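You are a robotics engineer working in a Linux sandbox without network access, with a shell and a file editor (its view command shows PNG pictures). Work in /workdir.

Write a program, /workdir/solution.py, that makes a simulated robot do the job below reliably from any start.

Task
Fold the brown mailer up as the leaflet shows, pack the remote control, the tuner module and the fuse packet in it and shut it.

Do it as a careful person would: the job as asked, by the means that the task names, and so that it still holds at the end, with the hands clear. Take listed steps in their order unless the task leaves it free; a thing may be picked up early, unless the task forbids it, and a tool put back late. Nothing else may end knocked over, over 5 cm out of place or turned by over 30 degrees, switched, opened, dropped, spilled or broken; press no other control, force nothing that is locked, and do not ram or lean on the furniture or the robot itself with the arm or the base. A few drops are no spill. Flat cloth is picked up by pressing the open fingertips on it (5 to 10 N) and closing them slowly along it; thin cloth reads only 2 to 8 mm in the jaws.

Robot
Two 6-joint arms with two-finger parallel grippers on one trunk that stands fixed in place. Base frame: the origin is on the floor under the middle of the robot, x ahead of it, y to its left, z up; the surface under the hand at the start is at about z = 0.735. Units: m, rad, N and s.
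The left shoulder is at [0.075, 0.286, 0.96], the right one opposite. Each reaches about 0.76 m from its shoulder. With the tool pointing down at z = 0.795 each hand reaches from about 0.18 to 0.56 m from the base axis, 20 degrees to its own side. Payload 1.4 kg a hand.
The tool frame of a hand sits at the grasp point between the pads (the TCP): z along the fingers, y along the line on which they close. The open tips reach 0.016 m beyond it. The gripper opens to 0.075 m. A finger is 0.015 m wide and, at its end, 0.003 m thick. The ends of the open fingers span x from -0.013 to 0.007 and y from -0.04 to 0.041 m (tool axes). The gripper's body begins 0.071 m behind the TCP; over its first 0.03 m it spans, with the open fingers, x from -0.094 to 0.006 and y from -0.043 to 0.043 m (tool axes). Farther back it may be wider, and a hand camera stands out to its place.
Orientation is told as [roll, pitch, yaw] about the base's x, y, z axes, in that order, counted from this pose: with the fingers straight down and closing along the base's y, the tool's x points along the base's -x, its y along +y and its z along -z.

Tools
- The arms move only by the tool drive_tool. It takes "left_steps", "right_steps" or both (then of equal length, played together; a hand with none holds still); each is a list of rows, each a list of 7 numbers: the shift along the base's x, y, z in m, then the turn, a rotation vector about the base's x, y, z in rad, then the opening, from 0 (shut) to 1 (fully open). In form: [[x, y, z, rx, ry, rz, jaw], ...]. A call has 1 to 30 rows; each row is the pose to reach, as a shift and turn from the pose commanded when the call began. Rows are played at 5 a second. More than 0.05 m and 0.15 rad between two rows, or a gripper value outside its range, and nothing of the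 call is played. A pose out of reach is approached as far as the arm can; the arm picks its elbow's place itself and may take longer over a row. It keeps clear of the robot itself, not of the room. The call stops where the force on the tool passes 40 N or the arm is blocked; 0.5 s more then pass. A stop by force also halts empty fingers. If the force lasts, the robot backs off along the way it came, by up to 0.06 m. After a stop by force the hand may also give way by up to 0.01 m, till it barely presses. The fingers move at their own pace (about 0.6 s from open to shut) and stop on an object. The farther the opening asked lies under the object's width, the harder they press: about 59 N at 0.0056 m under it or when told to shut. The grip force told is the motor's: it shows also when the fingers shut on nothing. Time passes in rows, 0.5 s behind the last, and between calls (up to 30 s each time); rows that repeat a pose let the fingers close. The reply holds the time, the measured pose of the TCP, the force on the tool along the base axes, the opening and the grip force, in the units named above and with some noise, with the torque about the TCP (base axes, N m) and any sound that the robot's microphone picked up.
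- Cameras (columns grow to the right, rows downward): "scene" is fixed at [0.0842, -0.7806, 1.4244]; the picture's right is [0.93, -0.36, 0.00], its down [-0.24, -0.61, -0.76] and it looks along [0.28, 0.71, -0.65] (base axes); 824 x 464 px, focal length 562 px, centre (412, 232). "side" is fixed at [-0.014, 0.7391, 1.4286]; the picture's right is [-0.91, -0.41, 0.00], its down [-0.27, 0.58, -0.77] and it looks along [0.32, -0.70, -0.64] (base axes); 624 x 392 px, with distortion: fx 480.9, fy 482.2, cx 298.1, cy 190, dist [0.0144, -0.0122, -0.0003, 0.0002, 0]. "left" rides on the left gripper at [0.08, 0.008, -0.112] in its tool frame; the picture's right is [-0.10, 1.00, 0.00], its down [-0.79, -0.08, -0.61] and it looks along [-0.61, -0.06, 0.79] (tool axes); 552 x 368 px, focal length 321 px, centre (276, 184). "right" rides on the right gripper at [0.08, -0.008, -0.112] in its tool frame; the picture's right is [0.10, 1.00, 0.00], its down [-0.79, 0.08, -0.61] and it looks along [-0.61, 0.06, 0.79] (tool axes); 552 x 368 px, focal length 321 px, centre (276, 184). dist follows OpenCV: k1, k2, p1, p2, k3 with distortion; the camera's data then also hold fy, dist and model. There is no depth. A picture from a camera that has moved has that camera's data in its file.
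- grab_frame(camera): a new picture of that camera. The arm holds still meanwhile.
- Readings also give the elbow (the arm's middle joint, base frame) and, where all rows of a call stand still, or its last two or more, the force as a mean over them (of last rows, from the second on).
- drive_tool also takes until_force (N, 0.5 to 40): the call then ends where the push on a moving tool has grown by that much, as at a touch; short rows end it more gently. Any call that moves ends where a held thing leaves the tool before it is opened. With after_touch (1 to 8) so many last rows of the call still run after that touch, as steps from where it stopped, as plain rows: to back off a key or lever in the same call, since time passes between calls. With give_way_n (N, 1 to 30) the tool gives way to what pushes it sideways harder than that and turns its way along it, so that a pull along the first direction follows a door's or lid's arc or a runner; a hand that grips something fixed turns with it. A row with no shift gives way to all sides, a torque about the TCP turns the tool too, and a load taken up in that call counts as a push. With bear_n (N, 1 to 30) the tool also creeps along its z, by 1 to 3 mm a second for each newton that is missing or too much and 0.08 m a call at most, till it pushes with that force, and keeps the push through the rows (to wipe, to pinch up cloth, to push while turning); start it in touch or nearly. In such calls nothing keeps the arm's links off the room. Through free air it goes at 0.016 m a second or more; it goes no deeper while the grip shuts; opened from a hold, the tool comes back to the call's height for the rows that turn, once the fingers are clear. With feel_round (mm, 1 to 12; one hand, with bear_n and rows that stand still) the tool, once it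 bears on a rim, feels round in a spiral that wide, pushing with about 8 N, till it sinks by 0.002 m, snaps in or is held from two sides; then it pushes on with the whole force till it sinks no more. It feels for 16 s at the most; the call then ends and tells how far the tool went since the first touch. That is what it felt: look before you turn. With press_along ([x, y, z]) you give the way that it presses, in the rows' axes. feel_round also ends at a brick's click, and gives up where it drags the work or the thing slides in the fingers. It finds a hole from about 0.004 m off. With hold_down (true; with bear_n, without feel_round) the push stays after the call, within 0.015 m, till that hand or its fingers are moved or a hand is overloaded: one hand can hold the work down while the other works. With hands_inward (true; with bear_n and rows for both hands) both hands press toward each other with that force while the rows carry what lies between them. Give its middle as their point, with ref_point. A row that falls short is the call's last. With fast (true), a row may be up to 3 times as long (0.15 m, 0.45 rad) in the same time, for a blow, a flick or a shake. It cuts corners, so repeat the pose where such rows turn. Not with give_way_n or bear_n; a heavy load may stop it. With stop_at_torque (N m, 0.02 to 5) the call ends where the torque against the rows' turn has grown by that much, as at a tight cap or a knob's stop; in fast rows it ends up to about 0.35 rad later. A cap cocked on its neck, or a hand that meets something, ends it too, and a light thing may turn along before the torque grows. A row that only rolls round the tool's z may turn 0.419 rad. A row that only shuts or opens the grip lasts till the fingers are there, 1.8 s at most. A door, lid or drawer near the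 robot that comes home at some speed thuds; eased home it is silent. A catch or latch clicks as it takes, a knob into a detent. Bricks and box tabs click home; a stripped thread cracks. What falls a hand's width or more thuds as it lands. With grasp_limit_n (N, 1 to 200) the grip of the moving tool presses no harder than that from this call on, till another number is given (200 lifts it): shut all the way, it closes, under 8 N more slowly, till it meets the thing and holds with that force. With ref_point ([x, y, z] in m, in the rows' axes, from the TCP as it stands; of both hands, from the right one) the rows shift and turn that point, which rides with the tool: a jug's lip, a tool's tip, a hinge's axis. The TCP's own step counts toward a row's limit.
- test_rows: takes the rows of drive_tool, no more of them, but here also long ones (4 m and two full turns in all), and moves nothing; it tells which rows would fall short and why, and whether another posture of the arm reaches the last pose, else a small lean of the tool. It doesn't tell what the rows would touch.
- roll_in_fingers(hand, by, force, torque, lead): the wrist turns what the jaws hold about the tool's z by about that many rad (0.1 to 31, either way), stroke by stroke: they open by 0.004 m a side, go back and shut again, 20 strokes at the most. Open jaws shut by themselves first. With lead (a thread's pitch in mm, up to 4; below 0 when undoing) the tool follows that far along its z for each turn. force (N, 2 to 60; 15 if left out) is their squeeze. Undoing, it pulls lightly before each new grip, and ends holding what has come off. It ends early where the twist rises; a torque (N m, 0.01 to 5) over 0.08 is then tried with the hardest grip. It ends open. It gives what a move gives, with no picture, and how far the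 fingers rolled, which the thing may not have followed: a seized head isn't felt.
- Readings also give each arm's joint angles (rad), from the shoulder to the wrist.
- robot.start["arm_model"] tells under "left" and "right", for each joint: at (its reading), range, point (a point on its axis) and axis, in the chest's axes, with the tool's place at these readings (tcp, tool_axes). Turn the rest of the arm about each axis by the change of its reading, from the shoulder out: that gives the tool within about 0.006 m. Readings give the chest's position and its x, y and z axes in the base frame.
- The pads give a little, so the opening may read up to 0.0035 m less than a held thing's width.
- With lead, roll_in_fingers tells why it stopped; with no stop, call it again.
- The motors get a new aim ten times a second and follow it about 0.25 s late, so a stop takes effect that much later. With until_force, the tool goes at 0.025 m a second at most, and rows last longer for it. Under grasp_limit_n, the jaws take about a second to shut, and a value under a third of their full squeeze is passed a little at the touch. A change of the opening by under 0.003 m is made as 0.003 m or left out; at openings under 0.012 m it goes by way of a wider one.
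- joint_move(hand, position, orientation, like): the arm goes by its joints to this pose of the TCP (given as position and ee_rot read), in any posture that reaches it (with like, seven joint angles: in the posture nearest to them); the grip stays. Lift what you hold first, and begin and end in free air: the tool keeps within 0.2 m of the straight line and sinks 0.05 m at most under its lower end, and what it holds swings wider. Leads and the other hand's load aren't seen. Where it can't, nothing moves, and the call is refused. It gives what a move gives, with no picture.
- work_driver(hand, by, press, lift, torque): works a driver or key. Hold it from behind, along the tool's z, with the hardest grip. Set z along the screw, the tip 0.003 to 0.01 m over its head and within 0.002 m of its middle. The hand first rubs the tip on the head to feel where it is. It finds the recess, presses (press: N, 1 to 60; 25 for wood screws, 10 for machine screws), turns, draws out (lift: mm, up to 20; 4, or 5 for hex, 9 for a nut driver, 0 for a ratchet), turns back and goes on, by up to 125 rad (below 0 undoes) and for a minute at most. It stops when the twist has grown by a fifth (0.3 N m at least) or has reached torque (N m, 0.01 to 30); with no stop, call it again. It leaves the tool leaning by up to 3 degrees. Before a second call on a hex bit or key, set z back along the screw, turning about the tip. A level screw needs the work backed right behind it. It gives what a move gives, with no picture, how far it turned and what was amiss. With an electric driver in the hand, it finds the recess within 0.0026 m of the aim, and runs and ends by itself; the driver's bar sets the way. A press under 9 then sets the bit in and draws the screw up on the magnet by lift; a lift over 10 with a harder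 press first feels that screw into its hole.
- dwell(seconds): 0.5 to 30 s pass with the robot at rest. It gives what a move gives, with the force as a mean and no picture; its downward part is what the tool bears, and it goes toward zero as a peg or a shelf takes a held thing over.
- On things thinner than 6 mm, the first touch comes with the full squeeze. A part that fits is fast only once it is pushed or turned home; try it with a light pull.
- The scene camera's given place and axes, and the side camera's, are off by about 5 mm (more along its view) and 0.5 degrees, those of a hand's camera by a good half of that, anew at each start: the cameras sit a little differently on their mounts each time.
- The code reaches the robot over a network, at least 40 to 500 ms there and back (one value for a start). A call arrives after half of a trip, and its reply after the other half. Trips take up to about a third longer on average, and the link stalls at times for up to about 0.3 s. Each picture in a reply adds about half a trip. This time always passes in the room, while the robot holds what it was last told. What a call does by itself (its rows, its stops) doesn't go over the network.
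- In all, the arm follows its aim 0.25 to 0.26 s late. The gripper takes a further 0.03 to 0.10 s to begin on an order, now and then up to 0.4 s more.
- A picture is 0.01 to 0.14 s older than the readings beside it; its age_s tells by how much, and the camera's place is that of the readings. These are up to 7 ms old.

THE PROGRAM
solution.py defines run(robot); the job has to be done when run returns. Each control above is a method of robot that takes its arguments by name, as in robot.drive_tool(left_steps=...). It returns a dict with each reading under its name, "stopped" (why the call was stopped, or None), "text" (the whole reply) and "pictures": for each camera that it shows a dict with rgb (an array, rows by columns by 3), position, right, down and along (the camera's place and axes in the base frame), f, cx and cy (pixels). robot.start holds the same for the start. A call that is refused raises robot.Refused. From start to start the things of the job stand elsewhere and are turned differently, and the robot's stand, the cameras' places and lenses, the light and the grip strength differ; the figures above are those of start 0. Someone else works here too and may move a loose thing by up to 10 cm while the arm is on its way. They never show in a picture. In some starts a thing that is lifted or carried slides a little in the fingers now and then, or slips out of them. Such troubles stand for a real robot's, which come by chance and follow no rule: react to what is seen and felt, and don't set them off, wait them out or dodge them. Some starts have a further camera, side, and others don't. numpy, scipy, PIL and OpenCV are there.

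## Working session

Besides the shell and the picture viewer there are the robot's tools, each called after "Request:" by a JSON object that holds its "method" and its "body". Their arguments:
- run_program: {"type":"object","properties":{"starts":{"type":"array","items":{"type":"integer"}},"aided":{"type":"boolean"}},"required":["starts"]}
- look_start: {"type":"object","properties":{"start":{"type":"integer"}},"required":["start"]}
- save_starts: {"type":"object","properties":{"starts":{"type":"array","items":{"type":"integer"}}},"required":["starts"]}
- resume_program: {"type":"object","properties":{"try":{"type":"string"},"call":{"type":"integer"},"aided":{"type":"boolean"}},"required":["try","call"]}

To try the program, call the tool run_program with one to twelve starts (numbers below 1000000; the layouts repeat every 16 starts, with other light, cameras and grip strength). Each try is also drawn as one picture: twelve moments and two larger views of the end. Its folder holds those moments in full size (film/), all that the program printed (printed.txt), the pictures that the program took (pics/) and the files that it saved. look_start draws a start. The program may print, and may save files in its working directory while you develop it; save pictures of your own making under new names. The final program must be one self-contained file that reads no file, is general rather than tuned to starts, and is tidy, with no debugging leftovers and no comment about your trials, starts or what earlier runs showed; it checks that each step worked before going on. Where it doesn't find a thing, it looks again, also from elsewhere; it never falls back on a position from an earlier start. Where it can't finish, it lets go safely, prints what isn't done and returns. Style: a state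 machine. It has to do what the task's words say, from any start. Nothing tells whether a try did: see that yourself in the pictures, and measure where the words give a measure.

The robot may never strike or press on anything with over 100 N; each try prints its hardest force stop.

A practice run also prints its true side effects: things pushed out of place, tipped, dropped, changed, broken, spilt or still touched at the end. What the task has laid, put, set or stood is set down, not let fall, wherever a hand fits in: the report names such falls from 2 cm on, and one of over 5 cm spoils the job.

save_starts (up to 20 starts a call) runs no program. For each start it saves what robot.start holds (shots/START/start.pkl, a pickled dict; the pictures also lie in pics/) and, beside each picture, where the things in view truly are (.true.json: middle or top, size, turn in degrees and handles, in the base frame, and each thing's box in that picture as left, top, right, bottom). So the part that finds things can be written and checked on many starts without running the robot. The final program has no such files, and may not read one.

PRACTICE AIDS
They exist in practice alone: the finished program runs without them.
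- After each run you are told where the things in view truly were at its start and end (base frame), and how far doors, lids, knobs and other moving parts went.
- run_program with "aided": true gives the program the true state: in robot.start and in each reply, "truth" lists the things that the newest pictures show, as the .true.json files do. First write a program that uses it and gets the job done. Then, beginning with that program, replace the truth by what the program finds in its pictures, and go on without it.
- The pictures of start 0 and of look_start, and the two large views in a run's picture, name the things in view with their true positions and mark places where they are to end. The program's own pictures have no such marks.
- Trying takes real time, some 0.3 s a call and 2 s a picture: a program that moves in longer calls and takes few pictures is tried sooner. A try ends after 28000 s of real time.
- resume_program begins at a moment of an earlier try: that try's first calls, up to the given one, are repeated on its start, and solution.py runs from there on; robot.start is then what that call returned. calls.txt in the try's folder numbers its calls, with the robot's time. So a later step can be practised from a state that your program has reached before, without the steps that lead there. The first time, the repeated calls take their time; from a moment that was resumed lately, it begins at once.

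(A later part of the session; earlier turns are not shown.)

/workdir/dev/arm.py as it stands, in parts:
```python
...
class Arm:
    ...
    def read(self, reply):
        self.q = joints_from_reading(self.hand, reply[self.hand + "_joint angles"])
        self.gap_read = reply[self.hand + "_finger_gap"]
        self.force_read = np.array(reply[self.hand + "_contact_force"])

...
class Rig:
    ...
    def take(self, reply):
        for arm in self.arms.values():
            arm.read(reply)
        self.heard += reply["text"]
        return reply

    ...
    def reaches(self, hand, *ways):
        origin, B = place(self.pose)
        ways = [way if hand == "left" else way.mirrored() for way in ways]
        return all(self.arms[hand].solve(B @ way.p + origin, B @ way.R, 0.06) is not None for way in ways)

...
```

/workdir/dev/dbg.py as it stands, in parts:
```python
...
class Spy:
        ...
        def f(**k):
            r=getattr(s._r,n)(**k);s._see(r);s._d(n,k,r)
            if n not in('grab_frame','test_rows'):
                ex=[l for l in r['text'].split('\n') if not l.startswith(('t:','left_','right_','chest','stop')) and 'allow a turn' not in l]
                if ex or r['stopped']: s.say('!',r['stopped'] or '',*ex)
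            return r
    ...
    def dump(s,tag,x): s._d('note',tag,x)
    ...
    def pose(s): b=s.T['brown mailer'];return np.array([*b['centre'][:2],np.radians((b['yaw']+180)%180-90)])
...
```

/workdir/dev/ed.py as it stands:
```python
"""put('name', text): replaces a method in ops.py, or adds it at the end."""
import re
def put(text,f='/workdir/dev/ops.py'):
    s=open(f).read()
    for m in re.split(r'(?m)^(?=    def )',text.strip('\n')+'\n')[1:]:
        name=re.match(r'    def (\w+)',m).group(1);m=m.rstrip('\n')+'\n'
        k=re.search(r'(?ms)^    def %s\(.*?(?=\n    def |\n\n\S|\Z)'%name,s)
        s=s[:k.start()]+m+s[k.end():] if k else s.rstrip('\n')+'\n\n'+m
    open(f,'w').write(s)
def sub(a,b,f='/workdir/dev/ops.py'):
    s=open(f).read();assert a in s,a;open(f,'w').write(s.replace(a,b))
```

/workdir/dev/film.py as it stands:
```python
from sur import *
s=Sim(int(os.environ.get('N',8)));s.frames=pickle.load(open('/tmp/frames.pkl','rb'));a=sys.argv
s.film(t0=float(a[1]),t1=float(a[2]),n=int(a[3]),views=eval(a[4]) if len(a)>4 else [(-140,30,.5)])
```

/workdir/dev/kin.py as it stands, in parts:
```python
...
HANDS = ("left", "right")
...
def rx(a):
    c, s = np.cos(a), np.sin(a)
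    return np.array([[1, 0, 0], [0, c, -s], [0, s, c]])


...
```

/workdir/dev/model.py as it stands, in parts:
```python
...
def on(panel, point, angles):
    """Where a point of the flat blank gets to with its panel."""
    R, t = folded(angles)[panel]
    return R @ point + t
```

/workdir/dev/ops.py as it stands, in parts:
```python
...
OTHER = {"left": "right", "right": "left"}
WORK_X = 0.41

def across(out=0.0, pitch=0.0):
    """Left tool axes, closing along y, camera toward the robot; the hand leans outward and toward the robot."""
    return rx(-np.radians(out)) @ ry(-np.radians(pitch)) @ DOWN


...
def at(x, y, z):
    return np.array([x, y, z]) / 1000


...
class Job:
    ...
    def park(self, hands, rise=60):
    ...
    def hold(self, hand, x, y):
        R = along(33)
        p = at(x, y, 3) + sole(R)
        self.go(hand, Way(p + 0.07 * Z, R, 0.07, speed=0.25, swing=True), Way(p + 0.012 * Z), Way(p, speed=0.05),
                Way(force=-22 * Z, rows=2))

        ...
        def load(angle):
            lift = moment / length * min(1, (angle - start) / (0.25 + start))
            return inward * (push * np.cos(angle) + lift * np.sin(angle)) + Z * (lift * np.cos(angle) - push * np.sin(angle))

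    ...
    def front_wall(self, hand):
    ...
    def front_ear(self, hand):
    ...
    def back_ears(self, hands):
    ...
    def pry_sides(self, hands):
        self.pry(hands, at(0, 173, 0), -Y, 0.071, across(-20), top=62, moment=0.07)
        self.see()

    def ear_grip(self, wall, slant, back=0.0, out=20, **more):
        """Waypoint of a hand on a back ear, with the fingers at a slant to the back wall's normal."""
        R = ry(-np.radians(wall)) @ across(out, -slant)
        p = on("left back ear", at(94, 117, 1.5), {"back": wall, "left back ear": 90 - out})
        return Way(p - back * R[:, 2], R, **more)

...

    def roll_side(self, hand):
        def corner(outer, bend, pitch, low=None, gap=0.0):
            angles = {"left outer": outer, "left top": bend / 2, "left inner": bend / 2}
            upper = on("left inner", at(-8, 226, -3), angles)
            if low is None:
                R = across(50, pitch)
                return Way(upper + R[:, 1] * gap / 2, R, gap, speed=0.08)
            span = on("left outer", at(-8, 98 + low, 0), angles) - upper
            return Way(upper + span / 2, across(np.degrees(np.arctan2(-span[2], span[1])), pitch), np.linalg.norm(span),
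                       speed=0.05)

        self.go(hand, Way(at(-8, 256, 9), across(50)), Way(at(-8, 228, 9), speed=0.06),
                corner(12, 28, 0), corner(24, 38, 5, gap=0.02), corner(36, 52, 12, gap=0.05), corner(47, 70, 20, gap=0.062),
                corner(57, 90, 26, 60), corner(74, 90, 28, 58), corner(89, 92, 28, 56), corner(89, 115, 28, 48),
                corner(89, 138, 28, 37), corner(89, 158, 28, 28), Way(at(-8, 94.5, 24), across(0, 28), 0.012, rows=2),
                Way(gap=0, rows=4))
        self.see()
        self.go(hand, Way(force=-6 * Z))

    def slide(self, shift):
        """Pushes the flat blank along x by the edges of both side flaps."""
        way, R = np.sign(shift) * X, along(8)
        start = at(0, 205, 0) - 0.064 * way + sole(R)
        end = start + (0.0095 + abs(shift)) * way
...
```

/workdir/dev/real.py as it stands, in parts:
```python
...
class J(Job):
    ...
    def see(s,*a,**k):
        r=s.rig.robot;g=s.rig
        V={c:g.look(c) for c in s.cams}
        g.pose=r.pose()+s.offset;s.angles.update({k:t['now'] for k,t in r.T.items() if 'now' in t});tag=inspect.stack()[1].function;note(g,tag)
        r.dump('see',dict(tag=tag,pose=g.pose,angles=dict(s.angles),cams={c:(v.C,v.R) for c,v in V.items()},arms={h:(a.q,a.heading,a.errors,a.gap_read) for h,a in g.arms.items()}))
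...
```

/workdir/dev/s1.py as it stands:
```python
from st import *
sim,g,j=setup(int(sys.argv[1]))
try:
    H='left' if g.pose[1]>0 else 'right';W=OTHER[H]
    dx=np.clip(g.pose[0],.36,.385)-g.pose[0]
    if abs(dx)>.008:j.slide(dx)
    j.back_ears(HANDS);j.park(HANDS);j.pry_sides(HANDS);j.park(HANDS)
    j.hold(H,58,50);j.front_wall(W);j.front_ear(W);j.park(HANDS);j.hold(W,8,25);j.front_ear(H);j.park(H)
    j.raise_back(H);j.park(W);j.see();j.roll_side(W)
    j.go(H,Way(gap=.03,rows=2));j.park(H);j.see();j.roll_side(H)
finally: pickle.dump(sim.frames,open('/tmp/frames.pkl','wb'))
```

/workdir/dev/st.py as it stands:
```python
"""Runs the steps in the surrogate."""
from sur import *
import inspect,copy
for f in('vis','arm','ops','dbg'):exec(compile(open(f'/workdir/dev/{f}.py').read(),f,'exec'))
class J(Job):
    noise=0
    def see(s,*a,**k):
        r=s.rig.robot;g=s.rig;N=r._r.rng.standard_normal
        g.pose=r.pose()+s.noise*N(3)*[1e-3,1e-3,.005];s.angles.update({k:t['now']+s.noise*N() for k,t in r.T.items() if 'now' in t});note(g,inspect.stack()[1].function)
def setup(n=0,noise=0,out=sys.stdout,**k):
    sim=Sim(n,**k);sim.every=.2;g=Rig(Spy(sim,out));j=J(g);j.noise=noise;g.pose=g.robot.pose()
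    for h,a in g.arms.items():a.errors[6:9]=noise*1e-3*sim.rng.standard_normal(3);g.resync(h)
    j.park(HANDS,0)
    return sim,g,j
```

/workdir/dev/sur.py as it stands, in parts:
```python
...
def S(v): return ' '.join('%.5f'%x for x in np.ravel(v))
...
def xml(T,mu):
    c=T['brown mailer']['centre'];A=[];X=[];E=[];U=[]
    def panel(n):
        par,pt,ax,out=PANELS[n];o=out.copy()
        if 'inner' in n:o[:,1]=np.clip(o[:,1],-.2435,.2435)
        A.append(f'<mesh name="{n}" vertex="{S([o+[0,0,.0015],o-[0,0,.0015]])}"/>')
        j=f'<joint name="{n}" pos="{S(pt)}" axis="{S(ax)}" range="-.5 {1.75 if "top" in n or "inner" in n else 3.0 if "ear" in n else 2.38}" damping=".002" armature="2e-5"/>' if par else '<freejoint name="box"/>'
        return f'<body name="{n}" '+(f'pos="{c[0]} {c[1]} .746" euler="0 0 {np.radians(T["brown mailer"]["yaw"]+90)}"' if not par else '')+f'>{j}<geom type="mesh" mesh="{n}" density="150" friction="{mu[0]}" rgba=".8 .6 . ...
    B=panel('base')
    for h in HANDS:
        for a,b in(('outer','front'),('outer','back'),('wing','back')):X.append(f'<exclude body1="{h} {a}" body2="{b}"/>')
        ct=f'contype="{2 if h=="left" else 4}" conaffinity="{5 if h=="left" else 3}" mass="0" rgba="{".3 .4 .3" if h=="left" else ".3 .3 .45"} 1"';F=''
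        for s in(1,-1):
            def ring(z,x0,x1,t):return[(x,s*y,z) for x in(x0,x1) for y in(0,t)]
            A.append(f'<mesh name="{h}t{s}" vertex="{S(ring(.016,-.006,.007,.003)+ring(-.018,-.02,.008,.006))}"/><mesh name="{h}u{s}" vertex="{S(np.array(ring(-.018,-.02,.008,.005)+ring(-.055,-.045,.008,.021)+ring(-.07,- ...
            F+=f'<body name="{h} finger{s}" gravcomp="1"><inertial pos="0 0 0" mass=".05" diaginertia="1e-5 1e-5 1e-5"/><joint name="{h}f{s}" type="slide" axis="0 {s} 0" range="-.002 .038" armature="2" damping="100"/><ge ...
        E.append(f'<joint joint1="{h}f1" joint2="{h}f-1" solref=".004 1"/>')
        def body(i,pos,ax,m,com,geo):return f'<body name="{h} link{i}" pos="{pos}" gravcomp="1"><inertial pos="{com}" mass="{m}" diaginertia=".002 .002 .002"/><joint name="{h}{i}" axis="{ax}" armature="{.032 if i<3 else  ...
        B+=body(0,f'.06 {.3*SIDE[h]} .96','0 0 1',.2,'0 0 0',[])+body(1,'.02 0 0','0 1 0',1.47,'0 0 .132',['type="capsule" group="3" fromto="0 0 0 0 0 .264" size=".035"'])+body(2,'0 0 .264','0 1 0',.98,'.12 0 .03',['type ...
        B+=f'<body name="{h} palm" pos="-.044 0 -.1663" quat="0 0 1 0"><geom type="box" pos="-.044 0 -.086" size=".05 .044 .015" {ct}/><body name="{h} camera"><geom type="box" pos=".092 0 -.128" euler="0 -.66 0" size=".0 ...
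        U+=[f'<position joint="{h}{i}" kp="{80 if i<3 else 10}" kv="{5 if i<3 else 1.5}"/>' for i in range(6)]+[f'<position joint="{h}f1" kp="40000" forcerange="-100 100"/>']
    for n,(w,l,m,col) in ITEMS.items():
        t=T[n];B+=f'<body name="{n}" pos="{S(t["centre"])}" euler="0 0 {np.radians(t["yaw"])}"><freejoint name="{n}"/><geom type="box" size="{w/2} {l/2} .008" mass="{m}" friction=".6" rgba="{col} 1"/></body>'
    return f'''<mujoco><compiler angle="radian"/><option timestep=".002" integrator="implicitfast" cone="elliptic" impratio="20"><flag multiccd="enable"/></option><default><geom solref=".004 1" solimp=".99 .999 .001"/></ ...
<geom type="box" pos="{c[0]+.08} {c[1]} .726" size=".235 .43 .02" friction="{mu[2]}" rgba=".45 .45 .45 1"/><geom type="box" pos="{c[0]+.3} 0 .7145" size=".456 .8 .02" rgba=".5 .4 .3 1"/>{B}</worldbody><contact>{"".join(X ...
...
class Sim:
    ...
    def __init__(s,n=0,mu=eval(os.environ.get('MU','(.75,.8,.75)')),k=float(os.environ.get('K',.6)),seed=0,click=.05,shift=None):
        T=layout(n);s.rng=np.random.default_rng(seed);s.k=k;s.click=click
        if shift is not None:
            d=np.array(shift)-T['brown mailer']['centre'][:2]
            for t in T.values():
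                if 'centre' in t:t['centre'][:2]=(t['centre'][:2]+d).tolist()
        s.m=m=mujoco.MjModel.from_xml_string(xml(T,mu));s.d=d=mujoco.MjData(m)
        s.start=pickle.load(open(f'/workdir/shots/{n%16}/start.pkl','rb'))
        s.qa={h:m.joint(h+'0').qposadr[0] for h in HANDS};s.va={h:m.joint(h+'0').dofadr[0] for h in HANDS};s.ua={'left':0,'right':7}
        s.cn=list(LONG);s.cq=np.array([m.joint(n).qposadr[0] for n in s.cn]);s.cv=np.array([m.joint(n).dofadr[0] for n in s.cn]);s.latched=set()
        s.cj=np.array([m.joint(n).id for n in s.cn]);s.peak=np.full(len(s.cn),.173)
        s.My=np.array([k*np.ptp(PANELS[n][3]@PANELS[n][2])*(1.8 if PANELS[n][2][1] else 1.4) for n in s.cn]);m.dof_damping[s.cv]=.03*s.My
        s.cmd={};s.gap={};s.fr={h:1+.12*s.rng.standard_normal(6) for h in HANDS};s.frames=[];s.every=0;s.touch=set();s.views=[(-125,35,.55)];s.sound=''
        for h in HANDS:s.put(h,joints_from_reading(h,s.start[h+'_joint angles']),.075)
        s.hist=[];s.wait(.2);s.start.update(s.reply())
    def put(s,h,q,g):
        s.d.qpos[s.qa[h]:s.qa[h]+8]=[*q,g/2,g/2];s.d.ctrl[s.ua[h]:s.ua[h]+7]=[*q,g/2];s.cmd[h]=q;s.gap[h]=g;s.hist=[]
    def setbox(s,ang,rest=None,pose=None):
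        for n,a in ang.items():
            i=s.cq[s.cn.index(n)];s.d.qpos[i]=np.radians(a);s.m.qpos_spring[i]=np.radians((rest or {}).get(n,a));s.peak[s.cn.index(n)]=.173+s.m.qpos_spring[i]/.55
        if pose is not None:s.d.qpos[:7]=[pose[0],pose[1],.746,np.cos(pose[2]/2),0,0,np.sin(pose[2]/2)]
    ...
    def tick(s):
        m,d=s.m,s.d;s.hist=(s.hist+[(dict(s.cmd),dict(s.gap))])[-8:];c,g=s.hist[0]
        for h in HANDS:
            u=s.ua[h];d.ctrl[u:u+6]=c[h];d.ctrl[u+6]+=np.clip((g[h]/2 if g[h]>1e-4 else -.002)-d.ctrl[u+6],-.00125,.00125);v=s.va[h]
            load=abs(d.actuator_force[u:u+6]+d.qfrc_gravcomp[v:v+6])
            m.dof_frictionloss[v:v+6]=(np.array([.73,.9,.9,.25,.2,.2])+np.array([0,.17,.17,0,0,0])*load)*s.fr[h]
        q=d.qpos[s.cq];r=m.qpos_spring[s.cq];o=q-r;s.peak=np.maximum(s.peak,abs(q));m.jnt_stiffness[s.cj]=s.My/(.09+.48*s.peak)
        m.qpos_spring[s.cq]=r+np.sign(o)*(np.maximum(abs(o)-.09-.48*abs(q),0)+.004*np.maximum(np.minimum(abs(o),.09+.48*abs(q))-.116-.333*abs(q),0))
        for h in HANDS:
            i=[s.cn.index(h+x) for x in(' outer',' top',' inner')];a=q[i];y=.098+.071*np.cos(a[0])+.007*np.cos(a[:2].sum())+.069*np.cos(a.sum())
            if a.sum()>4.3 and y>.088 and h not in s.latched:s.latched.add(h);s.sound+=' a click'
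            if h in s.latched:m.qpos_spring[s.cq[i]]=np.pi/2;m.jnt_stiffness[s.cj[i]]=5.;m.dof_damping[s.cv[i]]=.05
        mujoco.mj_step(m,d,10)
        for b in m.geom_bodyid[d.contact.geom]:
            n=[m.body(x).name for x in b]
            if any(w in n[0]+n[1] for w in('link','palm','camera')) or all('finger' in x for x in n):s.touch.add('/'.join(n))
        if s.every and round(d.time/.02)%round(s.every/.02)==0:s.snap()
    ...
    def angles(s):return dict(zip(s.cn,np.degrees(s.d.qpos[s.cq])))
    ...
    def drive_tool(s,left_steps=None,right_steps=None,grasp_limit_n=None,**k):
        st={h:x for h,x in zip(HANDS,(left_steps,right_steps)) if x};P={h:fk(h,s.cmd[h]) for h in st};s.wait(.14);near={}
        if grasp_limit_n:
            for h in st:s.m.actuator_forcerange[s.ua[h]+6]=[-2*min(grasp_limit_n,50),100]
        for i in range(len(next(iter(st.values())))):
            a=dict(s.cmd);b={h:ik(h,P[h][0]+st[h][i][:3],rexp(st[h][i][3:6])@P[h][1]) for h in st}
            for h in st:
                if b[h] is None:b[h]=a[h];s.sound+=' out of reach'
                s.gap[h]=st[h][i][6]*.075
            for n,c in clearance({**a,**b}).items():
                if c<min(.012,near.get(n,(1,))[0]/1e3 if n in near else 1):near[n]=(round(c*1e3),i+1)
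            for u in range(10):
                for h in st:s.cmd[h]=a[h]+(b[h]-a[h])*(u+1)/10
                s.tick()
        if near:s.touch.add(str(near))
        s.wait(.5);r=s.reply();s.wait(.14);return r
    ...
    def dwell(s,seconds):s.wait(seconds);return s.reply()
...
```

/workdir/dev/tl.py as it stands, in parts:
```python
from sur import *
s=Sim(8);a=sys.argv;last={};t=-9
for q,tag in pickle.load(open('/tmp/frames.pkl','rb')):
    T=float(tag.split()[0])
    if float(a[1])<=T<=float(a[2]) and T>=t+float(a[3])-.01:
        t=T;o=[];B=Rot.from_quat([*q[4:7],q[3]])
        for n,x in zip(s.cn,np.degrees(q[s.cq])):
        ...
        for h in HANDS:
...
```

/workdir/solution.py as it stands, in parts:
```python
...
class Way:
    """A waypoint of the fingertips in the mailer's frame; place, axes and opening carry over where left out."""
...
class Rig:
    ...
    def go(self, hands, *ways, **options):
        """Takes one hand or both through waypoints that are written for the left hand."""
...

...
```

```bash
cd /workdir/dev && python3 - <<'E'
from ed import *
put('''
    def raise_back(self):
        """Raises the back wall by its ears, stroke by stroke, and ends pressing the ears down on the base."""
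        grip, rig = self.ear_grip, self.rig
        for _ in range(6):
            start = self.angles["back"]
            slant = next(s for s in np.arange(min(42, start + 14), -40, -2)
                         if all(rig.reaches(hand, grip(start, s), grip(start, s, 0.05, 8)) for hand in HANDS))
            top = min(90, slant + 52)
            self.go(HANDS, grip(start, slant, 0.05, 10, gap=0.04, speed=0.25, swing=True), grip(start, slant, 0.02, 10),
                    grip(start, slant, speed=0.06), Way(gap=0, rows=4))
            rig.pose = np.array([WORK_X, rig.pose[1], rig.pose[2] / 2])
            self.go(HANDS, *[grip(a, slant, force=-2 * Z, torque=-0.16 * Y, rows=2) for a in np.linspace(start, top, 6)[1:]])
            if top == 90:
                self.go(HANDS, Way(force=-9 * Z, torque=-0.05 * Y, rows=2))
                self.see()
                return
            self.go(HANDS, *[grip(a, slant) for a in np.linspace(top, 0.55 * top - 6, 3)[1:]], Way(gap=0.04, rows=2),
                    grip(0.55 * top - 6, slant, 0.05, 10))
            self.see()
''')
sub("WORK_X = 0.41","WORK_X = 0.39")
sub("j.hold(W,8,25);j.front_ear(H);j.park(H)","j.hold(W,20,50);j.front_ear(H);j.park(HANDS)",'s1.py')
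sub("j.raise_back(H);j.park(W)","j.raise_back();j.go(W,Way(gap=.04,rows=2));j.park(W)",'s1.py')
sub('impratio="20"','impratio="20" noslip_iterations="3"','sur.py')
sub('''return f'<body name="{n}" \'''','''return f'<body gravcomp=".8" name="{n}" \'''','sur.py');sub('density="150"','density="750"','sur.py')
E
for n in 8 1; do python3 s1.py $n 2>&1| cut -c1-200|tail -n +9;done
```

```text
65 front_ear l(-1,2,-0)F(1,0,23) r(-4,-2,-4)F(0,0,0) (368,8,0) 3 rfe=89
82 front_ear l(-2,1,-2)F(0,0,0) r(-2,1,-0)F(0,-3,29) (368,9,0) 3 lfe=92 rfe=82
96 raise_back l(-2,1,-2)F(0,0,0) r(-2,-1,-3)F(0,0,0) (376,-2,17) 2 back=18 rfe=89
107 raise_back l(-2,1,-2)F(0,0,0) r(-2,-1,-3)F(0,0,0) (389,-3,21) 1 back=22
117 raise_back l(-2,1,-2)F(0,0,0) r(-2,-1,-3)F(0,0,0) (397,-2,23) -1 
128 raise_back l(-2,1,-2)F(0,0,0) r(-2,-1,-2)F(0,0,0) (400,-2,24) -1 back=25
138 raise_back l(-2,1,-2)F(0,0,0) r(-2,-1,-2)F(0,0,0) (401,-2,25) -1 
148 raise_back l(-2,1,-2)F(0,0,0) r(-2,-1,-2)F(0,0,0) (401,-3,26) -1 
152 <module> l(-2,1,-2)F(0,0,0) r(-1,-0,-4)F(0,0,0) (401,-3,26) -1 
163 roll_side l(-2,1,-1)F(0,0,0) r(-2,4,8)F(-6,-3,16) (385,130,5) -1 ri=34
169 <module> l(-2,1,-1)F(0,0,0) r(-2,4,8)F(-5,-3,20) (384,130,4) -0 
176 !  TOUCH {'left palm/left inner'}
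179 !  TOUCH {'left palm/left inner'}
179 roll_side l(13,-47,26)F(-4,8,-7) r(-1,5,10)F(-6,-4,21) (384,130,0) 0 front=45 lfe=172 lbe=151 lo=139 lt=-40 li=-30 rt=0
181 !  TOUCH {'left palm/left inner'}
63 front_wall l(8,-3,-4)F(0,0,0) r(2,0,0)F(3,-2,29) (404,-109,0) -4 
67 front_wall l(8,-3,-4)F(0,0,0) r(3,-0,0)F(3,-2,29) (407,-108,0) -5 
72 front_wall l(8,-4,-4)F(0,0,0) r(4,-0,0)F(3,-2,29) (411,-108,0) -7 
77 front_wall l(8,-4,-4)F(0,0,0) r(5,-0,0)F(3,-2,29) (415,-108,0) -8 
87 front_wall l(-2,-0,-2)F(0,0,0) r(9,-5,1)F(3,-3,30) (433,-109,0) -15 front=16
95 front_ear l(-1,2,-3)F(0,0,0) r(9,-5,1)F(3,-3,30) (433,-109,0) -15 
112 front_ear l(-4,-2,-0)F(-0,2,26) r(-5,-2,-4)F(0,0,0) (433,-109,0) -15 
127 raise_back l(-3,0,-3)F(0,0,0) r(-4,-2,-4)F(0,0,0) (387,-108,5) -7 back=6
137 raise_back l(-2,1,-2)F(0,0,0) r(-4,-1,-4)F(0,0,0) (388,-107,18) -3 back=19
147 raise_back l(-2,1,-2)F(0,0,0) r(-2,-1,-2)F(0,0,0) (391,-107,19) -2 
157 raise_back l(-2,1,-2)F(0,0,0) r(-2,-1,-2)F(0,0,0) (389,-106,20) -1 
167 raise_back l(-2,1,-2)F(0,0,0) r(-2,-1,-2)F(0,0,0) (396,-106,23) -1 back=24
177 raise_back l(-2,1,-2)F(0,0,0) r(-2,-1,-2)F(0,0,0) (401,-106,22) -1 
181 <module> l(-1,1,-2)F(0,0,0) r(-2,-1,-2)F(0,0,0) (400,-106,21) -1 
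192 roll_side l(7,-11,8)F(-0,-0,1) r(-2,-1,-2)F(0,0,0) (386,-200,0) -1 lt=16 li=71
197 <module> l(6,-10,5)F(-1,0,5) r(-4,-0,-1)F(0,0,0) (384,-200,0) -1 lt=10 li=77
208 roll_side l(5,-9,4)F(-1,-2,5) r(-1,0,-1)F(0,0,0) (383,-199,0) -1 
```

```bash
cd /workdir/dev && cat > k1.py <<'E'
from st import *
sim,g,j=setup(8)
for y in(0,.1):
  for x in(.31,.34,.37,.40):
    g.pose=np.array([x,y,0]);print(x,y,[next((s for s in range(60,-40,-2) if all(g.reaches(h,j.ear_grip(0,s,0,o),j.ear_grip(0,s,.03,o)) for h in HANDS)),None) for o in(0,10,20,30,40,50,60)])
E
python3 k1.py
```

```text
0.31 0 [16, 20, 24, 24, 24, 24, 20]
0.34 0 [12, 16, 18, 20, 20, 20, 16]
0.37 0 [6, 10, 14, 14, 16, 14, 12]
0.4 0 [0, 4, 8, 10, 10, 10, 8]
0.31 0.1 [6, 14, 20, 22, 20, 18, 12]
0.34 0.1 [0, 8, 14, 18, 16, 14, 8]
0.37 0.1 [-6, 2, 8, 12, 12, 10, 6]
0.4 0.1 [-12, -4, 0, 6, 8, 6, 2]
```

```bash
cd /workdir/dev && python3 - <<'E'
from ed import *
put('''
    def raise_back(self):
        """Raises the back wall by its ears in two strokes, and ends pressing the ears down on the base."""
        grip, rig = self.ear_grip, self.rig

        def widest(wall, back):
            return next(s for s in np.arange(42, -40, -2)
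                        if all(rig.reaches(hand, grip(wall, s), grip(wall, s, back, 12)) for hand in HANDS))

        def stroke(start, top, slant):
            return [grip(a, slant, force=-2 * Z, torque=-0.16 * Y, rows=2) for a in np.linspace(start, top, 6)[1:]]

        wall = self.angles["back"]
        slant = widest(wall, 0.04)
        self.go(HANDS, grip(wall, slant - 8, 0.055, 12, gap=0.04, speed=0.25, swing=True), grip(wall, slant, 0.02, 12),
                grip(wall, slant, speed=0.06), Way(gap=0, rows=4))
        while slant < 36:
            top = slant + 54
            self.go(HANDS, *stroke(wall, top, slant), *[grip(a, slant) for a in np.linspace(top, 0.55 * top, 3)[1:]])
            wall = 0.55 * top
            slant = widest(wall, 0)
            for hand in HANDS:
                self.go(hand, Way(gap=0.02, rows=2), grip(wall, slant), Way(gap=0, rows=4))
            self.see()
        rig.pose = np.array([WORK_X, rig.pose[1], rig.pose[2] / 2])
        self.go(HANDS, *stroke(wall, 90, slant), Way(force=-9 * Z, torque=-0.05 * Y, rows=2))
        self.see()
''')
sub('gravcomp=".8" name','gravcomp=".5" name','sur.py');sub('density="750"','density="300"','sur.py')
E
python3 s1.py 8 2>&1| cut -c1-200|tail -n +9 & python3 s1.py 1 2>&1| cut -c1-200 >/tmp/o1;wait;cat /tmp/o1
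```

```text
65 front_ear l(-1,1,-0)F(1,2,26) r(-4,-2,-4)F(0,0,0) (369,10,0) 3 rfe=89
82 front_ear l(-2,1,-2)F(0,0,0) r(-2,1,-0)F(0,-3,29) (368,11,0) 3 lfe=93 rfe=81
101 raise_back l(-7,-1,-3)F(2,-65,1) r(2,7,4)F(-4,57,-2) (339,15,3) 2 back=28 lbe=68 rfe=89 rbe=69
105 raise_back l(11,-3,9)F(5,36,1) r(12,10,21)F(-5,-25,1) (361,20,0) -0 back=65 lbe=76
109 !  TOUCH {'left camera/left front ear'}
109 <module> l(-6,-6,-4)F(-1,-7,9) r(-4,-1,-0)F(0,0,0) (321,33,0) -10 back=50 lfe=99 lbe=82 rbe=90
116 !  TOUCH {'left camera/left front ear', "{'right-body': (-13, 9)}"}
120 !  TOUCH {'left camera/left front ear', "{'right-body': (-19, 9)}"}
120 roll_side l(-9,-9,-6)F(-12,-11,15) r(1,-2,-2)F(-2,1,4) (320,31,0) -11 front=61 back=52 rt=44 ri=27
121 !  TOUCH {"{'right-body': (-25, 2)}", 'left camera/left front ear'}
122 !  TOUCH {'left camera/left front ear', "{'right-body': (-25, 3)}"}
126 !  TOUCH {"{'right-body': (-25, 12)}"}
126 <module> l(-4,-0,-2)F(0,0,0) r(-3,-6,-4)F(0,-0,7) (316,29,0) -10 back=30 lfe=93 lbe=91
132 !  TOUCH {"{'right-body': (-25, 30)}"}
136 !  TOUCH {"{'right-body': (-25, 15), 'left-body': (6, 15)}"}
136 roll_side l(0,-2,-1)F(-0,-3,-1) r(-4,-8,-3)F(-0,3,1) (316,25,0) -11 lfe=89
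137 !  TOUCH {"{'left-body': (-6, 1), 'right-body': (-25, 2)}"}
10 slide l(2,4,2)F(0,0,0) r(-0,-1,-0)F(0,0,0) (392,-105,0) 0 
17 !  TOUCH {"{'arms': (-14, 26)}"}
17 back_ears l(1,1,1)F(0,0,0) r(-1,-1,-2)F(0,0,0) (389,-106,0) 1 lbe=13 rbe=17
25 back_ears l(0,1,-1)F(0,0,0) r(-3,-0,-1)F(0,0,0) (392,-109,0) 1 lbe=92 rbe=91
36 pry_sides l(6,-1,-2)F(0,0,0) r(3,-4,-3)F(0,0,0) (392,-113,0) 2 lt=4 li=16 rt=4 ri=18
49 front_wall l(6,-1,-4)F(0,0,0) r(-1,1,-0)F(2,-0,23) (396,-113,0) 0 
54 front_wall l(8,-4,-4)F(0,0,0) r(0,1,-0)F(3,-2,29) (399,-113,0) -1 
58 front_wall l(7,-1,-4)F(0,0,0) r(1,1,-0)F(3,-2,29) (403,-112,0) -2 
63 front_wall l(1,3,-4)F(0,0,0) r(1,0,-0)F(3,-1,25) (404,-112,0) -3 front=10
69 front_wall l(-2,1,-3)F(0,0,0) r(1,-0,-0)F(3,-2,29) (405,-112,0) -3 front=22
75 front_wall l(-2,1,-3)F(0,0,0) r(1,-1,-0)F(5,-2,32) (405,-112,0) -3 front=26
84 front_wall l(-2,0,-2)F(0,0,0) r(2,-1,-0)F(3,-2,29) (408,-112,0) -4 front=66
92 front_ear l(0,1,-2)F(0,0,0) r(2,-1,-0)F(3,-2,29) (408,-112,0) -4 lfe=89
109 front_ear l(-3,-1,-0)F(-0,1,25) r(-5,-1,-3)F(0,0,0) (407,-112,0) -4 lfe=82 rfe=92
127 raise_back l(-7,3,-7)F(0,0,-0) r(-4,-1,-1)F(0,0,0) (376,-87,17) -13 back=10 lfe=89 lbe=70
138 raise_back l(-9,3,-9)F(2,3,-1) r(-4,-1,-1)F(0,0,0) (346,-52,21) -25 back=16
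143 !  TOUCH {'left camera/left front ear', 'left camera/front', "{'right-body': (-10, 14)}", 'right camera/right inner'}
148 raise_back l(-5,-0,-4)F(-0,-0,-0) r(-2,-2,-1)F(0,0,0) (321,-15,14) -40 lbe=77
152 raise_back l(-2,0,-1)F(1,-1,1) r(-9,-35,-28)F(0,0,0) (360,28,0) -39 back=42 lbe=90
154 !  TOUCH {'left palm/left front ear', 'right camera/right inner'}
157 !  TOUCH {'right camera/right inner'}
157 <module> l(-2,1,-3)F(0,0,0) r(-9,-35,-28)F(0,0,0) (362,29,6) -39 back=16
Traceback (most recent call last):
  File "/workdir/dev/s1.py", line 9, in <module>
    j.raise_back();j.go(W,Way(gap=.04,rows=2));j.park(W);j.see();j.roll_side(W)
                                                                 ~~~~~~~~~~~^^^
  File "ops", line 173, in roll_side
  File "arm", line 163, in go
  File "arm", line 171, in move
  File "arm", line 152, in stretch
  File "arm", line 149, in joints
st.Trouble: the left hand does not reach
```

```bash
cd /workdir/dev && cat > s1.py <<'E'
"""s1.py LAYOUT FIRST LAST: runs these steps of seq.py in the surrogate, from the saved state before FIRST."""
from st import *
exec(open('/workdir/dev/seq.py').read())
n=int(sys.argv[1]);names=list(STEPS);a=names.index(sys.argv[2]) if len(sys.argv)>2 else 0;b=names.index(sys.argv[3]) if len(sys.argv)>3 else len(names)-1
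sim,g,j=setup(n,float(os.environ.get('NOISE',0)),seed=n)
MF=('qpos_spring','jnt_stiffness','dof_damping','actuator_forcerange');DF=('qpos','qvel','ctrl');SF=('cmd','gap','hist','peak','latched')
if a:
    M,D,t,Ss,g.arms,g.pose,jd=pickle.load(open(f'/tmp/st_{n}_{names[a]}.pkl','rb'));sim.d.time=t;sim.__dict__.update(Ss);j.__dict__.update(jd);sim.frames=[]
    for k in MF:getattr(sim.m,k)[:]=M[k]
    for k in DF:getattr(sim.d,k)[:]=D[k]
    g.take(g.robot.dwell(seconds=.1));g.robot.angles()
try:
    for i in range(a,b+1):
        exec(STEPS[names[i]],dict(globals(),H=getattr(j,'H',0),W=getattr(j,'W',0)))
        if i+1<len(names):pickle.dump(({k:getattr(sim.m,k).copy() for k in MF},{k:getattr(sim.d,k).copy() for k in DF},sim.d.time,{k:getattr(sim,k) for k in SF},g.arms,g.pose,{k:v for k,v in j.__dict__.items() if k not in('rig','go')}),open(f'/tmp/st_{n}_{names[i+1]}.pkl','wb'))
except Trouble as e:
    import traceback;print('TROUBLE',e,[f'{f.name}:{f.lineno}' for f in traceback.extract_tb(e.__traceback__) if f.filename=='ops'])
finally: pickle.dump(sim.frames,open(os.environ.get('FR','/tmp/frames.pkl'),'wb'))
E
cat > seq.py <<'E'
STEPS=dict(
slide='''
j.H='left' if g.pose[1]>0 else 'right';j.W=OTHER[j.H];dx=np.clip(g.pose[0],.36,.385)-g.pose[0]
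if abs(dx)>.008:j.slide(dx)''',
ears='j.back_ears(HANDS);j.park(HANDS);j.pry_sides(HANDS);j.park(HANDS)',
front='j.hold(H,58,50);j.front_wall(W)',
fears='j.front_ear(W);j.park(HANDS);j.hold(W,35,50);j.front_ear(H);j.park(HANDS)',
back='j.raise_back();j.go(W,Way(gap=.04,rows=2));j.park(W);j.see()',
roll1='j.roll_side(W)',
roll2='j.go(H,Way(gap=.03,rows=2));j.park(H);j.see();j.roll_side(H)',
free='j.go(HANDS,Way(gap=.04,rows=2));j.park(HANDS);j.see()',
)
E
python3 s1.py 8 slide fears >/dev/null
for v in 'impratio="20" noslip_iterations="3"|solref=".004 1" solimp=".99 .999 .001"' 'impratio="20" noslip_iterations="0"|solref=".008 1" solimp=".998 .9998 .001"' 'impratio="20" noslip_iterations="3"|solref=".008 1" solimp=".998 .9998 .001"'; do python3 - "$v" <<'E'
import sys,re
a,b=sys.argv[1].split('|');s=open('sur.py').read()
s=re.sub(r'impratio="\d+" noslip_iterations="\d"',a,s);s=re.sub(r'<geom solref="[^"]*" solimp="[^"]*"','<geom '+b,s);open('sur.py','w').write(s)
E
echo $v; python3 s1.py 8 back back|cut -c1-150; done; python3 -c "import mujoco;print(mujoco.__version__)"
```

```text
impratio="20" noslip_iterations="3"|solref=".004 1" solimp=".99 .999 .001"
103 raise_back l(-8,-2,-3)F(4,-51,-1) r(3,6,3)F(-5,53,1) (353,16,7) 2 back=27 lbe=66 rbe=71
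107 !  TOUCH {'left palm/left wing'}
107 raise_back l(-4,-2,-2)F(-4,6,9) r(6,7,12)F(3,-3,6) (368,17,0) 2 back=78 lbe=71
111 <module> l(-2,2,-3)F(1,5,9) r(-3,-2,-2)F(0,0,0) (368,23,0) 1 rbe=90
impratio="20" noslip_iterations="0"|solref=".008 1" solimp=".998 .9998 .001"
103 raise_back l(-3,-2,-1)F(-0,-0,0) r(-1,3,0)F(3,-9,-1) (337,7,2) 5 back=22 lbe=62 rbe=70
107 !  TOUCH {'left camera/left inner', 'right camera/right front ear', 'left palm/left back ear'}
107 raise_back l(-24,33,-34)F(0,0,0) r(1,3,25)F(14,-15,1) (316,-37,9) 24 front=64 back=33 lbe=67 lo=-3 li=17 rfe=120 rbe=91
108 !  TOUCH {'left camera/left inner', 'right camera/right front ear', 'left palm/left back ear'}
112 !  TOUCH {'left camera/left inner', 'right camera/right front ear'}
112 <module> l(-24,34,-35)F(-1,-0,4) r(-4,-0,-2)F(0,0,0) (317,-35,9) 24 front=59 back=20 lbe=60 lo=-0 rfe=90
impratio="20" noslip_iterations="3"|solref=".008 1" solimp=".998 .9998 .001"
103 raise_back l(-7,-1,-2)F(-5,-14,1) r(1,4,2)F(4,3,-1) (346,15,1) 0 back=29 lbe=69 rbe=67
107 !  TOUCH {'left camera/left front ear', 'left camera/front'}
107 raise_back l(0,3,0)F(-6,2,15) r(-25,-22,-25)F(0,0,0) (334,38,0) -10 front=59 back=34 lbe=84 rbe=71
108 !  TOUCH {'left camera/left front ear'}
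111 !  TOUCH {'left camera/left front ear'}
111 <module> l(-1,3,0)F(-1,-6,9) r(-4,-3,-2)F(0,0,0) (332,39,1) -10 
3.10.0
```

```bash
cd /workdir/dev && python3 tl.py 87.5 107 .8
```

```text
87.6 370,12,0 -0,0,1 front=68 lfe=96 lbe=91 lt=3 li=20 rfe=89 rbe=90 rt=3 ri=18 L(-30,204,129|60) R(-29,-200,128|70)
88.4 370,12,0 -0,0,1 L(12,179,123|51) R(14,-174,123|57)
89.2 370,12,0 -0,0,1 L(92,116,76|40) R(92,-111,77|40)
90.0 370,12,0 -0,0,1 L(92,101,38|40) R(93,-99,39|40)
90.8 370,12,0 0,-0,1 lbe=76 rbe=76 L(95,104,23|17) R(93,-103,17|17)
91.6 373,12,1 0,-0,1 lbe=69 rbe=69 L(95,103,22|1) R(93,-101,17|2)
92.4 370,12,0 -0,-0,1 back=2 L(94,102,22|3)
93.2 366,12,1 -0,-1,1 back=21 lbe=71 L(86,101,32|-0) R(86,-100,27|3)
94.0 361,11,1 -0,-1,1 back=44 L(72,102,41|3) R(74,-99,36|3)
94.8 362,10,0 -0,-0,0 back=53 L(65,102,43|3) R(69,-99,39|3)
95.6 359,11,2 -1,-0,-0 back=35 L(77,102,39|3) R(80,-100,33|3)
96.4 358,12,4 -1,-1,0 back=27 L(83,101,35|-2) R(85,-100,29|1)
97.2 356,10,4 -1,-1,1 lbe=79 L(86,102,34|20) R(86,-99,27|1)
98.0 353,7,6 -2,-0,1 L(94,105,36|20) R(87,-99,26|3)
98.8 351,8,7 -3,-0,2 back=24 lbe=72 L(93,100,35|5)
99.6 352,11,6 -1,-3,1 lbe=70 L(95,100,32|1) R(89,-98,24|2)
100.4 351,17,2 1,-1,-0 rbe=77 R(90,-103,33|21)
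101.2 347,21,3 1,-0,-1 rbe=73 L(94,100,33|-2) R(103,-106,37|20)
102.0 345,21,3 1,0,-2 rbe=66 R(106,-103,37|11)
102.8 347,16,1 0,-0,-0 back=28 rbe=68 L(91,100,36|-1) R(104,-99,40|-2)
103.6 347,15,0 0,-0,-0 rbe=59 L(92,100,35|-3) R(104,-98,40|-4)
104.4 359,27,0 0,-0,-7 back=34 lbe=75 rbe=53 L(89,99,41|-1) R(106,-94,41|-4)
105.2 343,31,1 1,-0,-10 lbe=81 rbe=63 L(86,99,45|-2) R(110,-90,44|-4)
106.0 339,37,2 1,-0,-11 front=59 back=38 lfe=99 rbe=71 L(79,99,45|3) R(110,-100,47|-4)
106.8 334,38,0 0,0,-10 back=34 lbe=84 L(78,98,41|5) R(89,-127,17|-4)
```

```bash
cd /workdir/dev && python3 - <<'E'
from ed import *
f='sur.py'
sub('''        A.append(f'<mesh name="{n}" vertex="{S([o+[0,0,.0015],o-[0,0,.0015]])}"/>')
''','''        A.append(f'<mesh name="{n}" vertex="{S([o+[0,0,.0011],o-[0,0,.0011]])}"/>');sg=np.append(np.sign(o.mean(0)[:2]),1)*1e-3;odd='ear' in n or 'wing' in n
        Bx=[(sg*(59,95,1.5),sg*(109,146,1.5))] if 'ear' in n else [(sg*(162,87,1.5),sg*(207,147,1.5))] if odd else [(o.min(0),o.max(0))]
        G=''.join(f'<geom type="box" pos="{S((a+b)/2)}" size="{S(abs(b-a)[:2]/2)} .0015" density="{0 if odd else 300}" friction="{mu[0]}" rgba=".8 .6 .4 1"/>' for a,b in Bx)+odd*f'<geom type="mesh" mesh="{n}" density="400" friction="{mu[0]}" rgba=".8 .6 .4 1"/>'
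''',f)
sub('''{j}<geom type="mesh" mesh="{n}" density="300" friction="{mu[0]}" rgba=".8 .6 .4 1"/>''','{j}{G}',f)
sub('''{S(ring(.016,-.006,.007,.003)+ring(-.018,-.02,.008,.006))}''','''{S(np.array(ring(.0158,-.006,.007,.0022)+ring(-.018,-.02,.008,.0052))+[0,s*.0008,0])}''',f)
sub('''armature="2" damping="100"/>''','''armature="2" damping="200"/><geom type="box" pos=".0005 {s*.0013} -.001" size=".0065 .0013 .017" friction="{mu[1]}" priority="1" {ct}/>''',f)
sub('solref=".008 1" solimp=".998 .9998 .001"','solref=".005 1" solimp=".99 .999 .0005"',f)
sub('noslip_iterations="3"','noslip_iterations="0"',f)
E
time python3 s1.py 8 |cut -c1-170
```

```text
10 !  TOUCH {"{'arms': (-34, 20)}"}
10 back_ears l(2,3,2)F(0,0,0) r(-1,-3,-2)F(0,0,0) (358,6,-0) -0 lbe=19 rbe=18
18 back_ears l(-5,3,-6)F(0,0,0) r(0,-3,-2)F(0,0,0) (362,11,-0) -1 lbe=91 rbe=90
29 pry_sides l(-2,4,-4)F(0,0,0) r(-1,-2,-2)F(0,0,0) (362,13,-0) -2 lt=3 li=20 rt=3 ri=18
42 front_wall l(-4,-0,-0)F(-0,1,26) r(3,-4,-2)F(0,0,0) (365,11,-0) -0 front=8
48 !  TOUCH {"{'right-body': (7, 5)}"}
48 front_wall l(-4,0,-0)F(1,1,25) r(-2,-1,-1)F(0,0,0) (365,11,-0) -0 front=23
58 front_wall l(-4,2,-1)F(-0,1,26) r(-3,-1,-3)F(0,0,0) (366,11,-0) 0 front=68
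66 front_ear l(-4,2,-0)F(0,1,25) r(-1,-2,-3)F(0,0,0) (366,11,-0) 0 rfe=89
83 front_ear l(-3,2,-1)F(0,0,0) r(1,-0,-0)F(3,-2,26) (366,12,-0) -0 lfe=97
102 raise_back l(-4,-1,-3)F(-0,-0,-0) r(-3,-1,-2)F(0,0,-0) (362,12,0) -0 back=34 lbe=69 rbe=70
106 raise_back l(-10,1,-4)F(-3,0,9) r(-10,-1,-3)F(-2,0,7) (379,11,-0) -0 back=88
110 <module> l(-10,1,-4)F(-1,-1,9) r(-3,-2,-2)F(0,0,0) (379,11,-0) -0 rbe=90
121 roll_side l(-11,1,-5)F(-1,-1,8) r(-1,-1,-2)F(0,1,-0) (379,11,0) -0 rt=42 ri=30
126 <module> l(-2,0,-1)F(0,0,0) r(-1,-2,-2)F(1,1,2) (383,8,2) -3 back=48 lbe=91 rfe=93
137 !  sound: a click
137 roll_side l(-5,9,-11)F(-1,2,1) r(-1,-4,-6)F(0,-0,1) (379,17,1) -5 front=56 lfe=-9 lbe=113 lo=91 lt=92 li=92 rfe=89
143 <module> l(-1,0,-1)F(0,0,0) r(-2,-2,-3)F(0,0,0) (373,26,3) -9 front=60 back=44 lfe=-20 lbe=119
real	0m18.586s
user	0m18.135s
sys	0m0.112s
```

```bash
cd /workdir/dev && python3 tl.py 112 120 .5; python3 film.py 112.5 118 8 "[(-172,12,.5,[0,-.14,.08])]"
```

```text
112.0 379,11,-0 -0,0,-0 front=68 back=89 lfe=97 lbe=70 lt=3 li=20 rfe=89 rbe=90 rt=3 ri=18 L(37,102,36|3) R(-15,-248,25|40)
112.6 379,11,-0 -0,0,-0 R(-9,-249,19|40)
113.2 379,11,-0 -0,0,-0 R(-14,-220,19|19)
113.8 378,11,0 -0,0,-1 ro=8 rt=8 ri=29 R(-11,-208,56|18)
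114.4 378,11,-0 -0,0,-1 rt=13 ri=39 R(-10,-184,75|54)
115.0 378,11,-0 -0,0,-1 ro=2 rt=36 ri=61 R(-9,-152,78|62)
115.6 378,11,-0 -0,0,-1 ro=5 rt=69 R(-9,-125,73|60)
116.2 378,11,-0 -0,0,-1 rt=84 ri=58 R(-9,-112,67|61)
116.8 378,11,-0 -0,0,-1 ro=0 R(-8,-101,67|61)
117.4 378,11,-0 -0,0,-1
118.0 378,11,-0 -0,0,-1 rt=42 ri=30 R(-9,-73,66|58)
118.6 378,11,-0 -0,0,-1 R(-10,-77,44|45)
119.2 378,11,-0 -0,0,-1 R(-10,-86,27|22)
119.8 378,11,-0 -0,0,-1 R(-9,-97,23|6)
```

View /workdir/v.png

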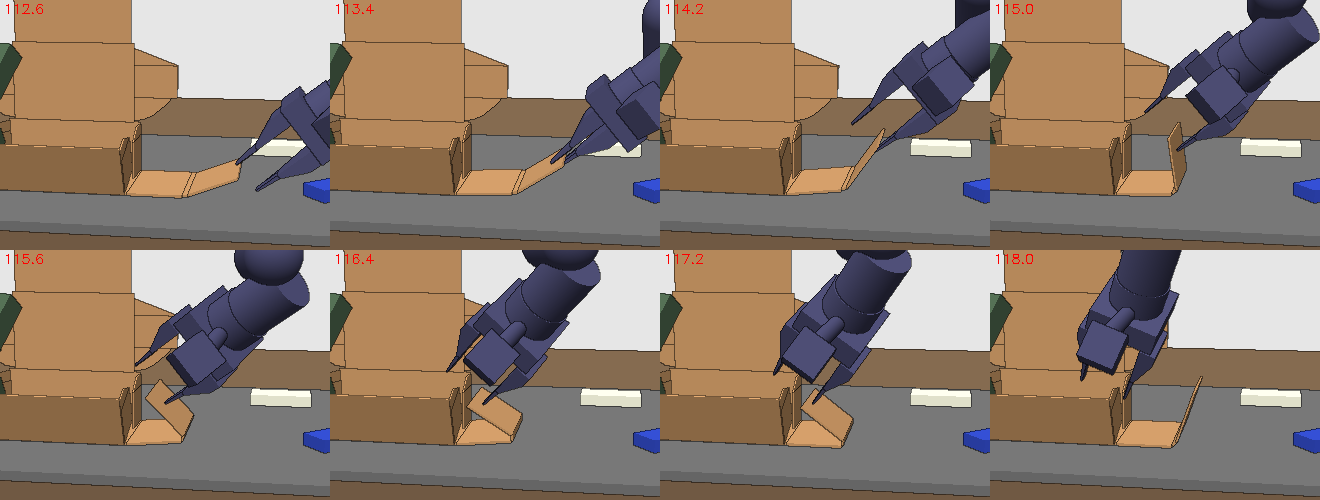

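```bash
cd /workdir/dev && python3 - <<'E'
from ed import *
put('''
    def roll_side(self, hand):
        """Lifts a side flap with one finger, backs the outer wall with the other and rolls the inner wall down."""
        def corner(outer, bend, pitch=22, low=None, gap=0.0, out=64):
            angles = {"left outer": outer, "left top": bend / 2, "left inner": bend / 2}
            upper = on("left inner", at(-12, 224, -3), angles)
            force = rx(np.radians(outer)) @ (0, 0, 1.5)
            if low is None:
                R = across(out, pitch)
                return Way(upper + R[:, 1] * gap / 2, R, gap, force, speed=0.06)
            span = on("left outer", at(-12, 98 + low, 0), angles) - upper
            return Way(upper + span / 2, across(np.degrees(np.arctan2(-span[2], span[1])), pitch), np.linalg.norm(span),
                       force, speed=0.05, rows=2)

        self.go(hand, Way(at(-12, 268, 45), across(62), 0, speed=0.25, swing=True), Way(at(-12, 262, 7), speed=0.08),
                Way(at(-12, 224, 7), force=-Y, speed=0.06),
                corner(8, 32, 0), corner(22, 36, 4, gap=0.02), corner(36, 44, 10, gap=0.05), corner(48, 52, 16, gap=0.06),
                corner(62, 64, low=58), corner(76, 70, low=57), corner(89, 76, low=56), corner(89, 96, low=54),
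                corner(89, 117, low=47), corner(89, 138, low=38), corner(89, 158, low=30),
                Way(at(-12, 94.5, 24), across(0, 22), 0.012, rows=2), Way(gap=0, rows=4))
        self.see()
        self.go(hand, Way(force=-8 * Z))
''')
E
time python3 s1.py 8 roll1|cut -c1-170;python3 film.py 113 120 8 "[(-172,12,.5,[0,-.14,.08])]"
```

```text
117 !  TOUCH {'right palm/fuse packet'}
122 !  sound: a click
122 roll_side l(-10,6,-7)F(-4,5,2) r(7,6,8)F(3,-2,11) (384,18,0) -1 ro=88 rt=83 ri=95
128 !  TOUCH {'left wing/left palm', 'left palm/left wing'}
128 <module> l(-2,1,-1)F(0,0,0) r(39,1,28)F(-11,-21,66) (391,44,32) 25 front=60 back=58 lbe=91 lw=-5 rt=54 ri=55
TROUBLE the left hand does not reach ['roll_side:175']
real	0m3.900s
user	0m3.979s
sys	0m0.068s
```

View /workdir/v.png

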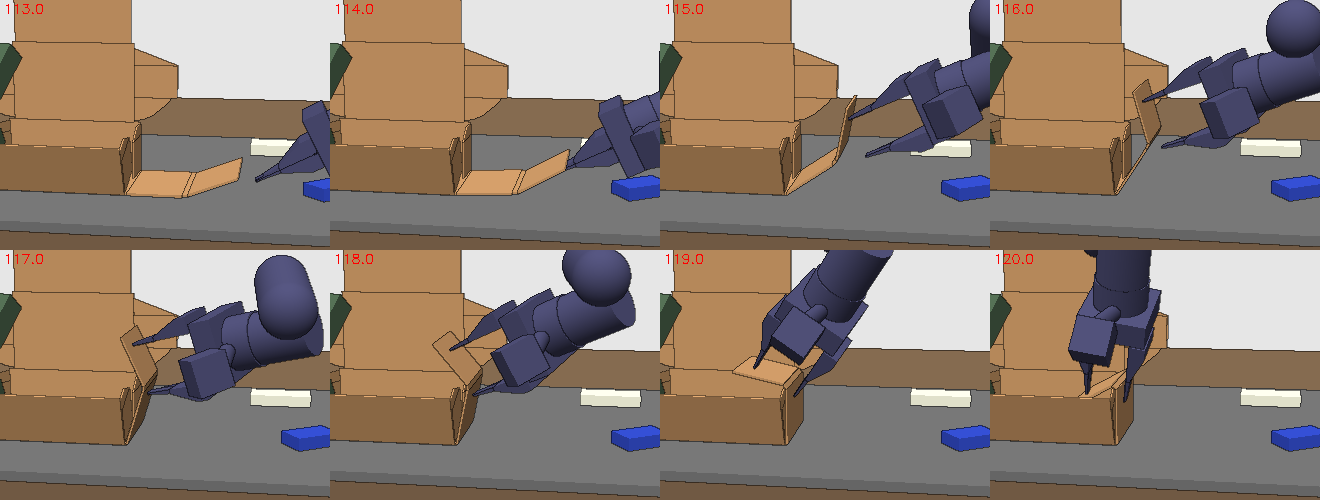

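```bash
cd /workdir/dev && python3 tl.py 119.6 126 .4;python3 film.py 120.4 124.6 8 "[(-150,40,.3,[0,-.08,.05])]"
```

```text
119.6 379,11,-0 -0,0,-0 front=68 back=89 lfe=97 lbe=69 lt=3 li=20 rfe=93 rbe=90 ro=90 rt=53 ri=46 L(37,103,36|3) R(-11,-74,66|56)
120.0 379,11,-0 -0,0,-0 ri=66 R(-10,-76,55|49)
120.4 379,11,-0 -0,0,-0 ri=88 R(-9,-81,43|37)
120.8 379,11,-0 0,0,-0 rt=59 ri=106 R(-9,-89,36|22)
121.2 379,15,1 -0,1,-0 rfe=90 rt=84 ri=94 L(34,103,35|3) R(-9,-96,31|8)
121.6 381,17,0 -0,-0,-0 back=91
122.0 382,18,0 0,-0,-1
122.4 384,18,0 -0,-0,-1 lbe=72
122.8 387,17,0 -0,-0,-1
123.2 388,17,0 0,-0,-1
123.6 391,16,1 -0,-1,-1
124.0 393,15,1 0,-1,-0 L(33,103,34|3)
124.4 386,24,0 -0,-0,0 lfe=107 lbe=90 L(29,100,27|30)
124.8 383,28,1 0,-0,1 lfe=97 L(36,94,28|30)
125.2 382,30,0 0,-0,1 L(38,92,29|30)
125.6 381,29,0 -0,-0,1 front=66 L(35,92,52|30)
126.0 382,28,0 0,0,0 L(4,103,76|30)
```

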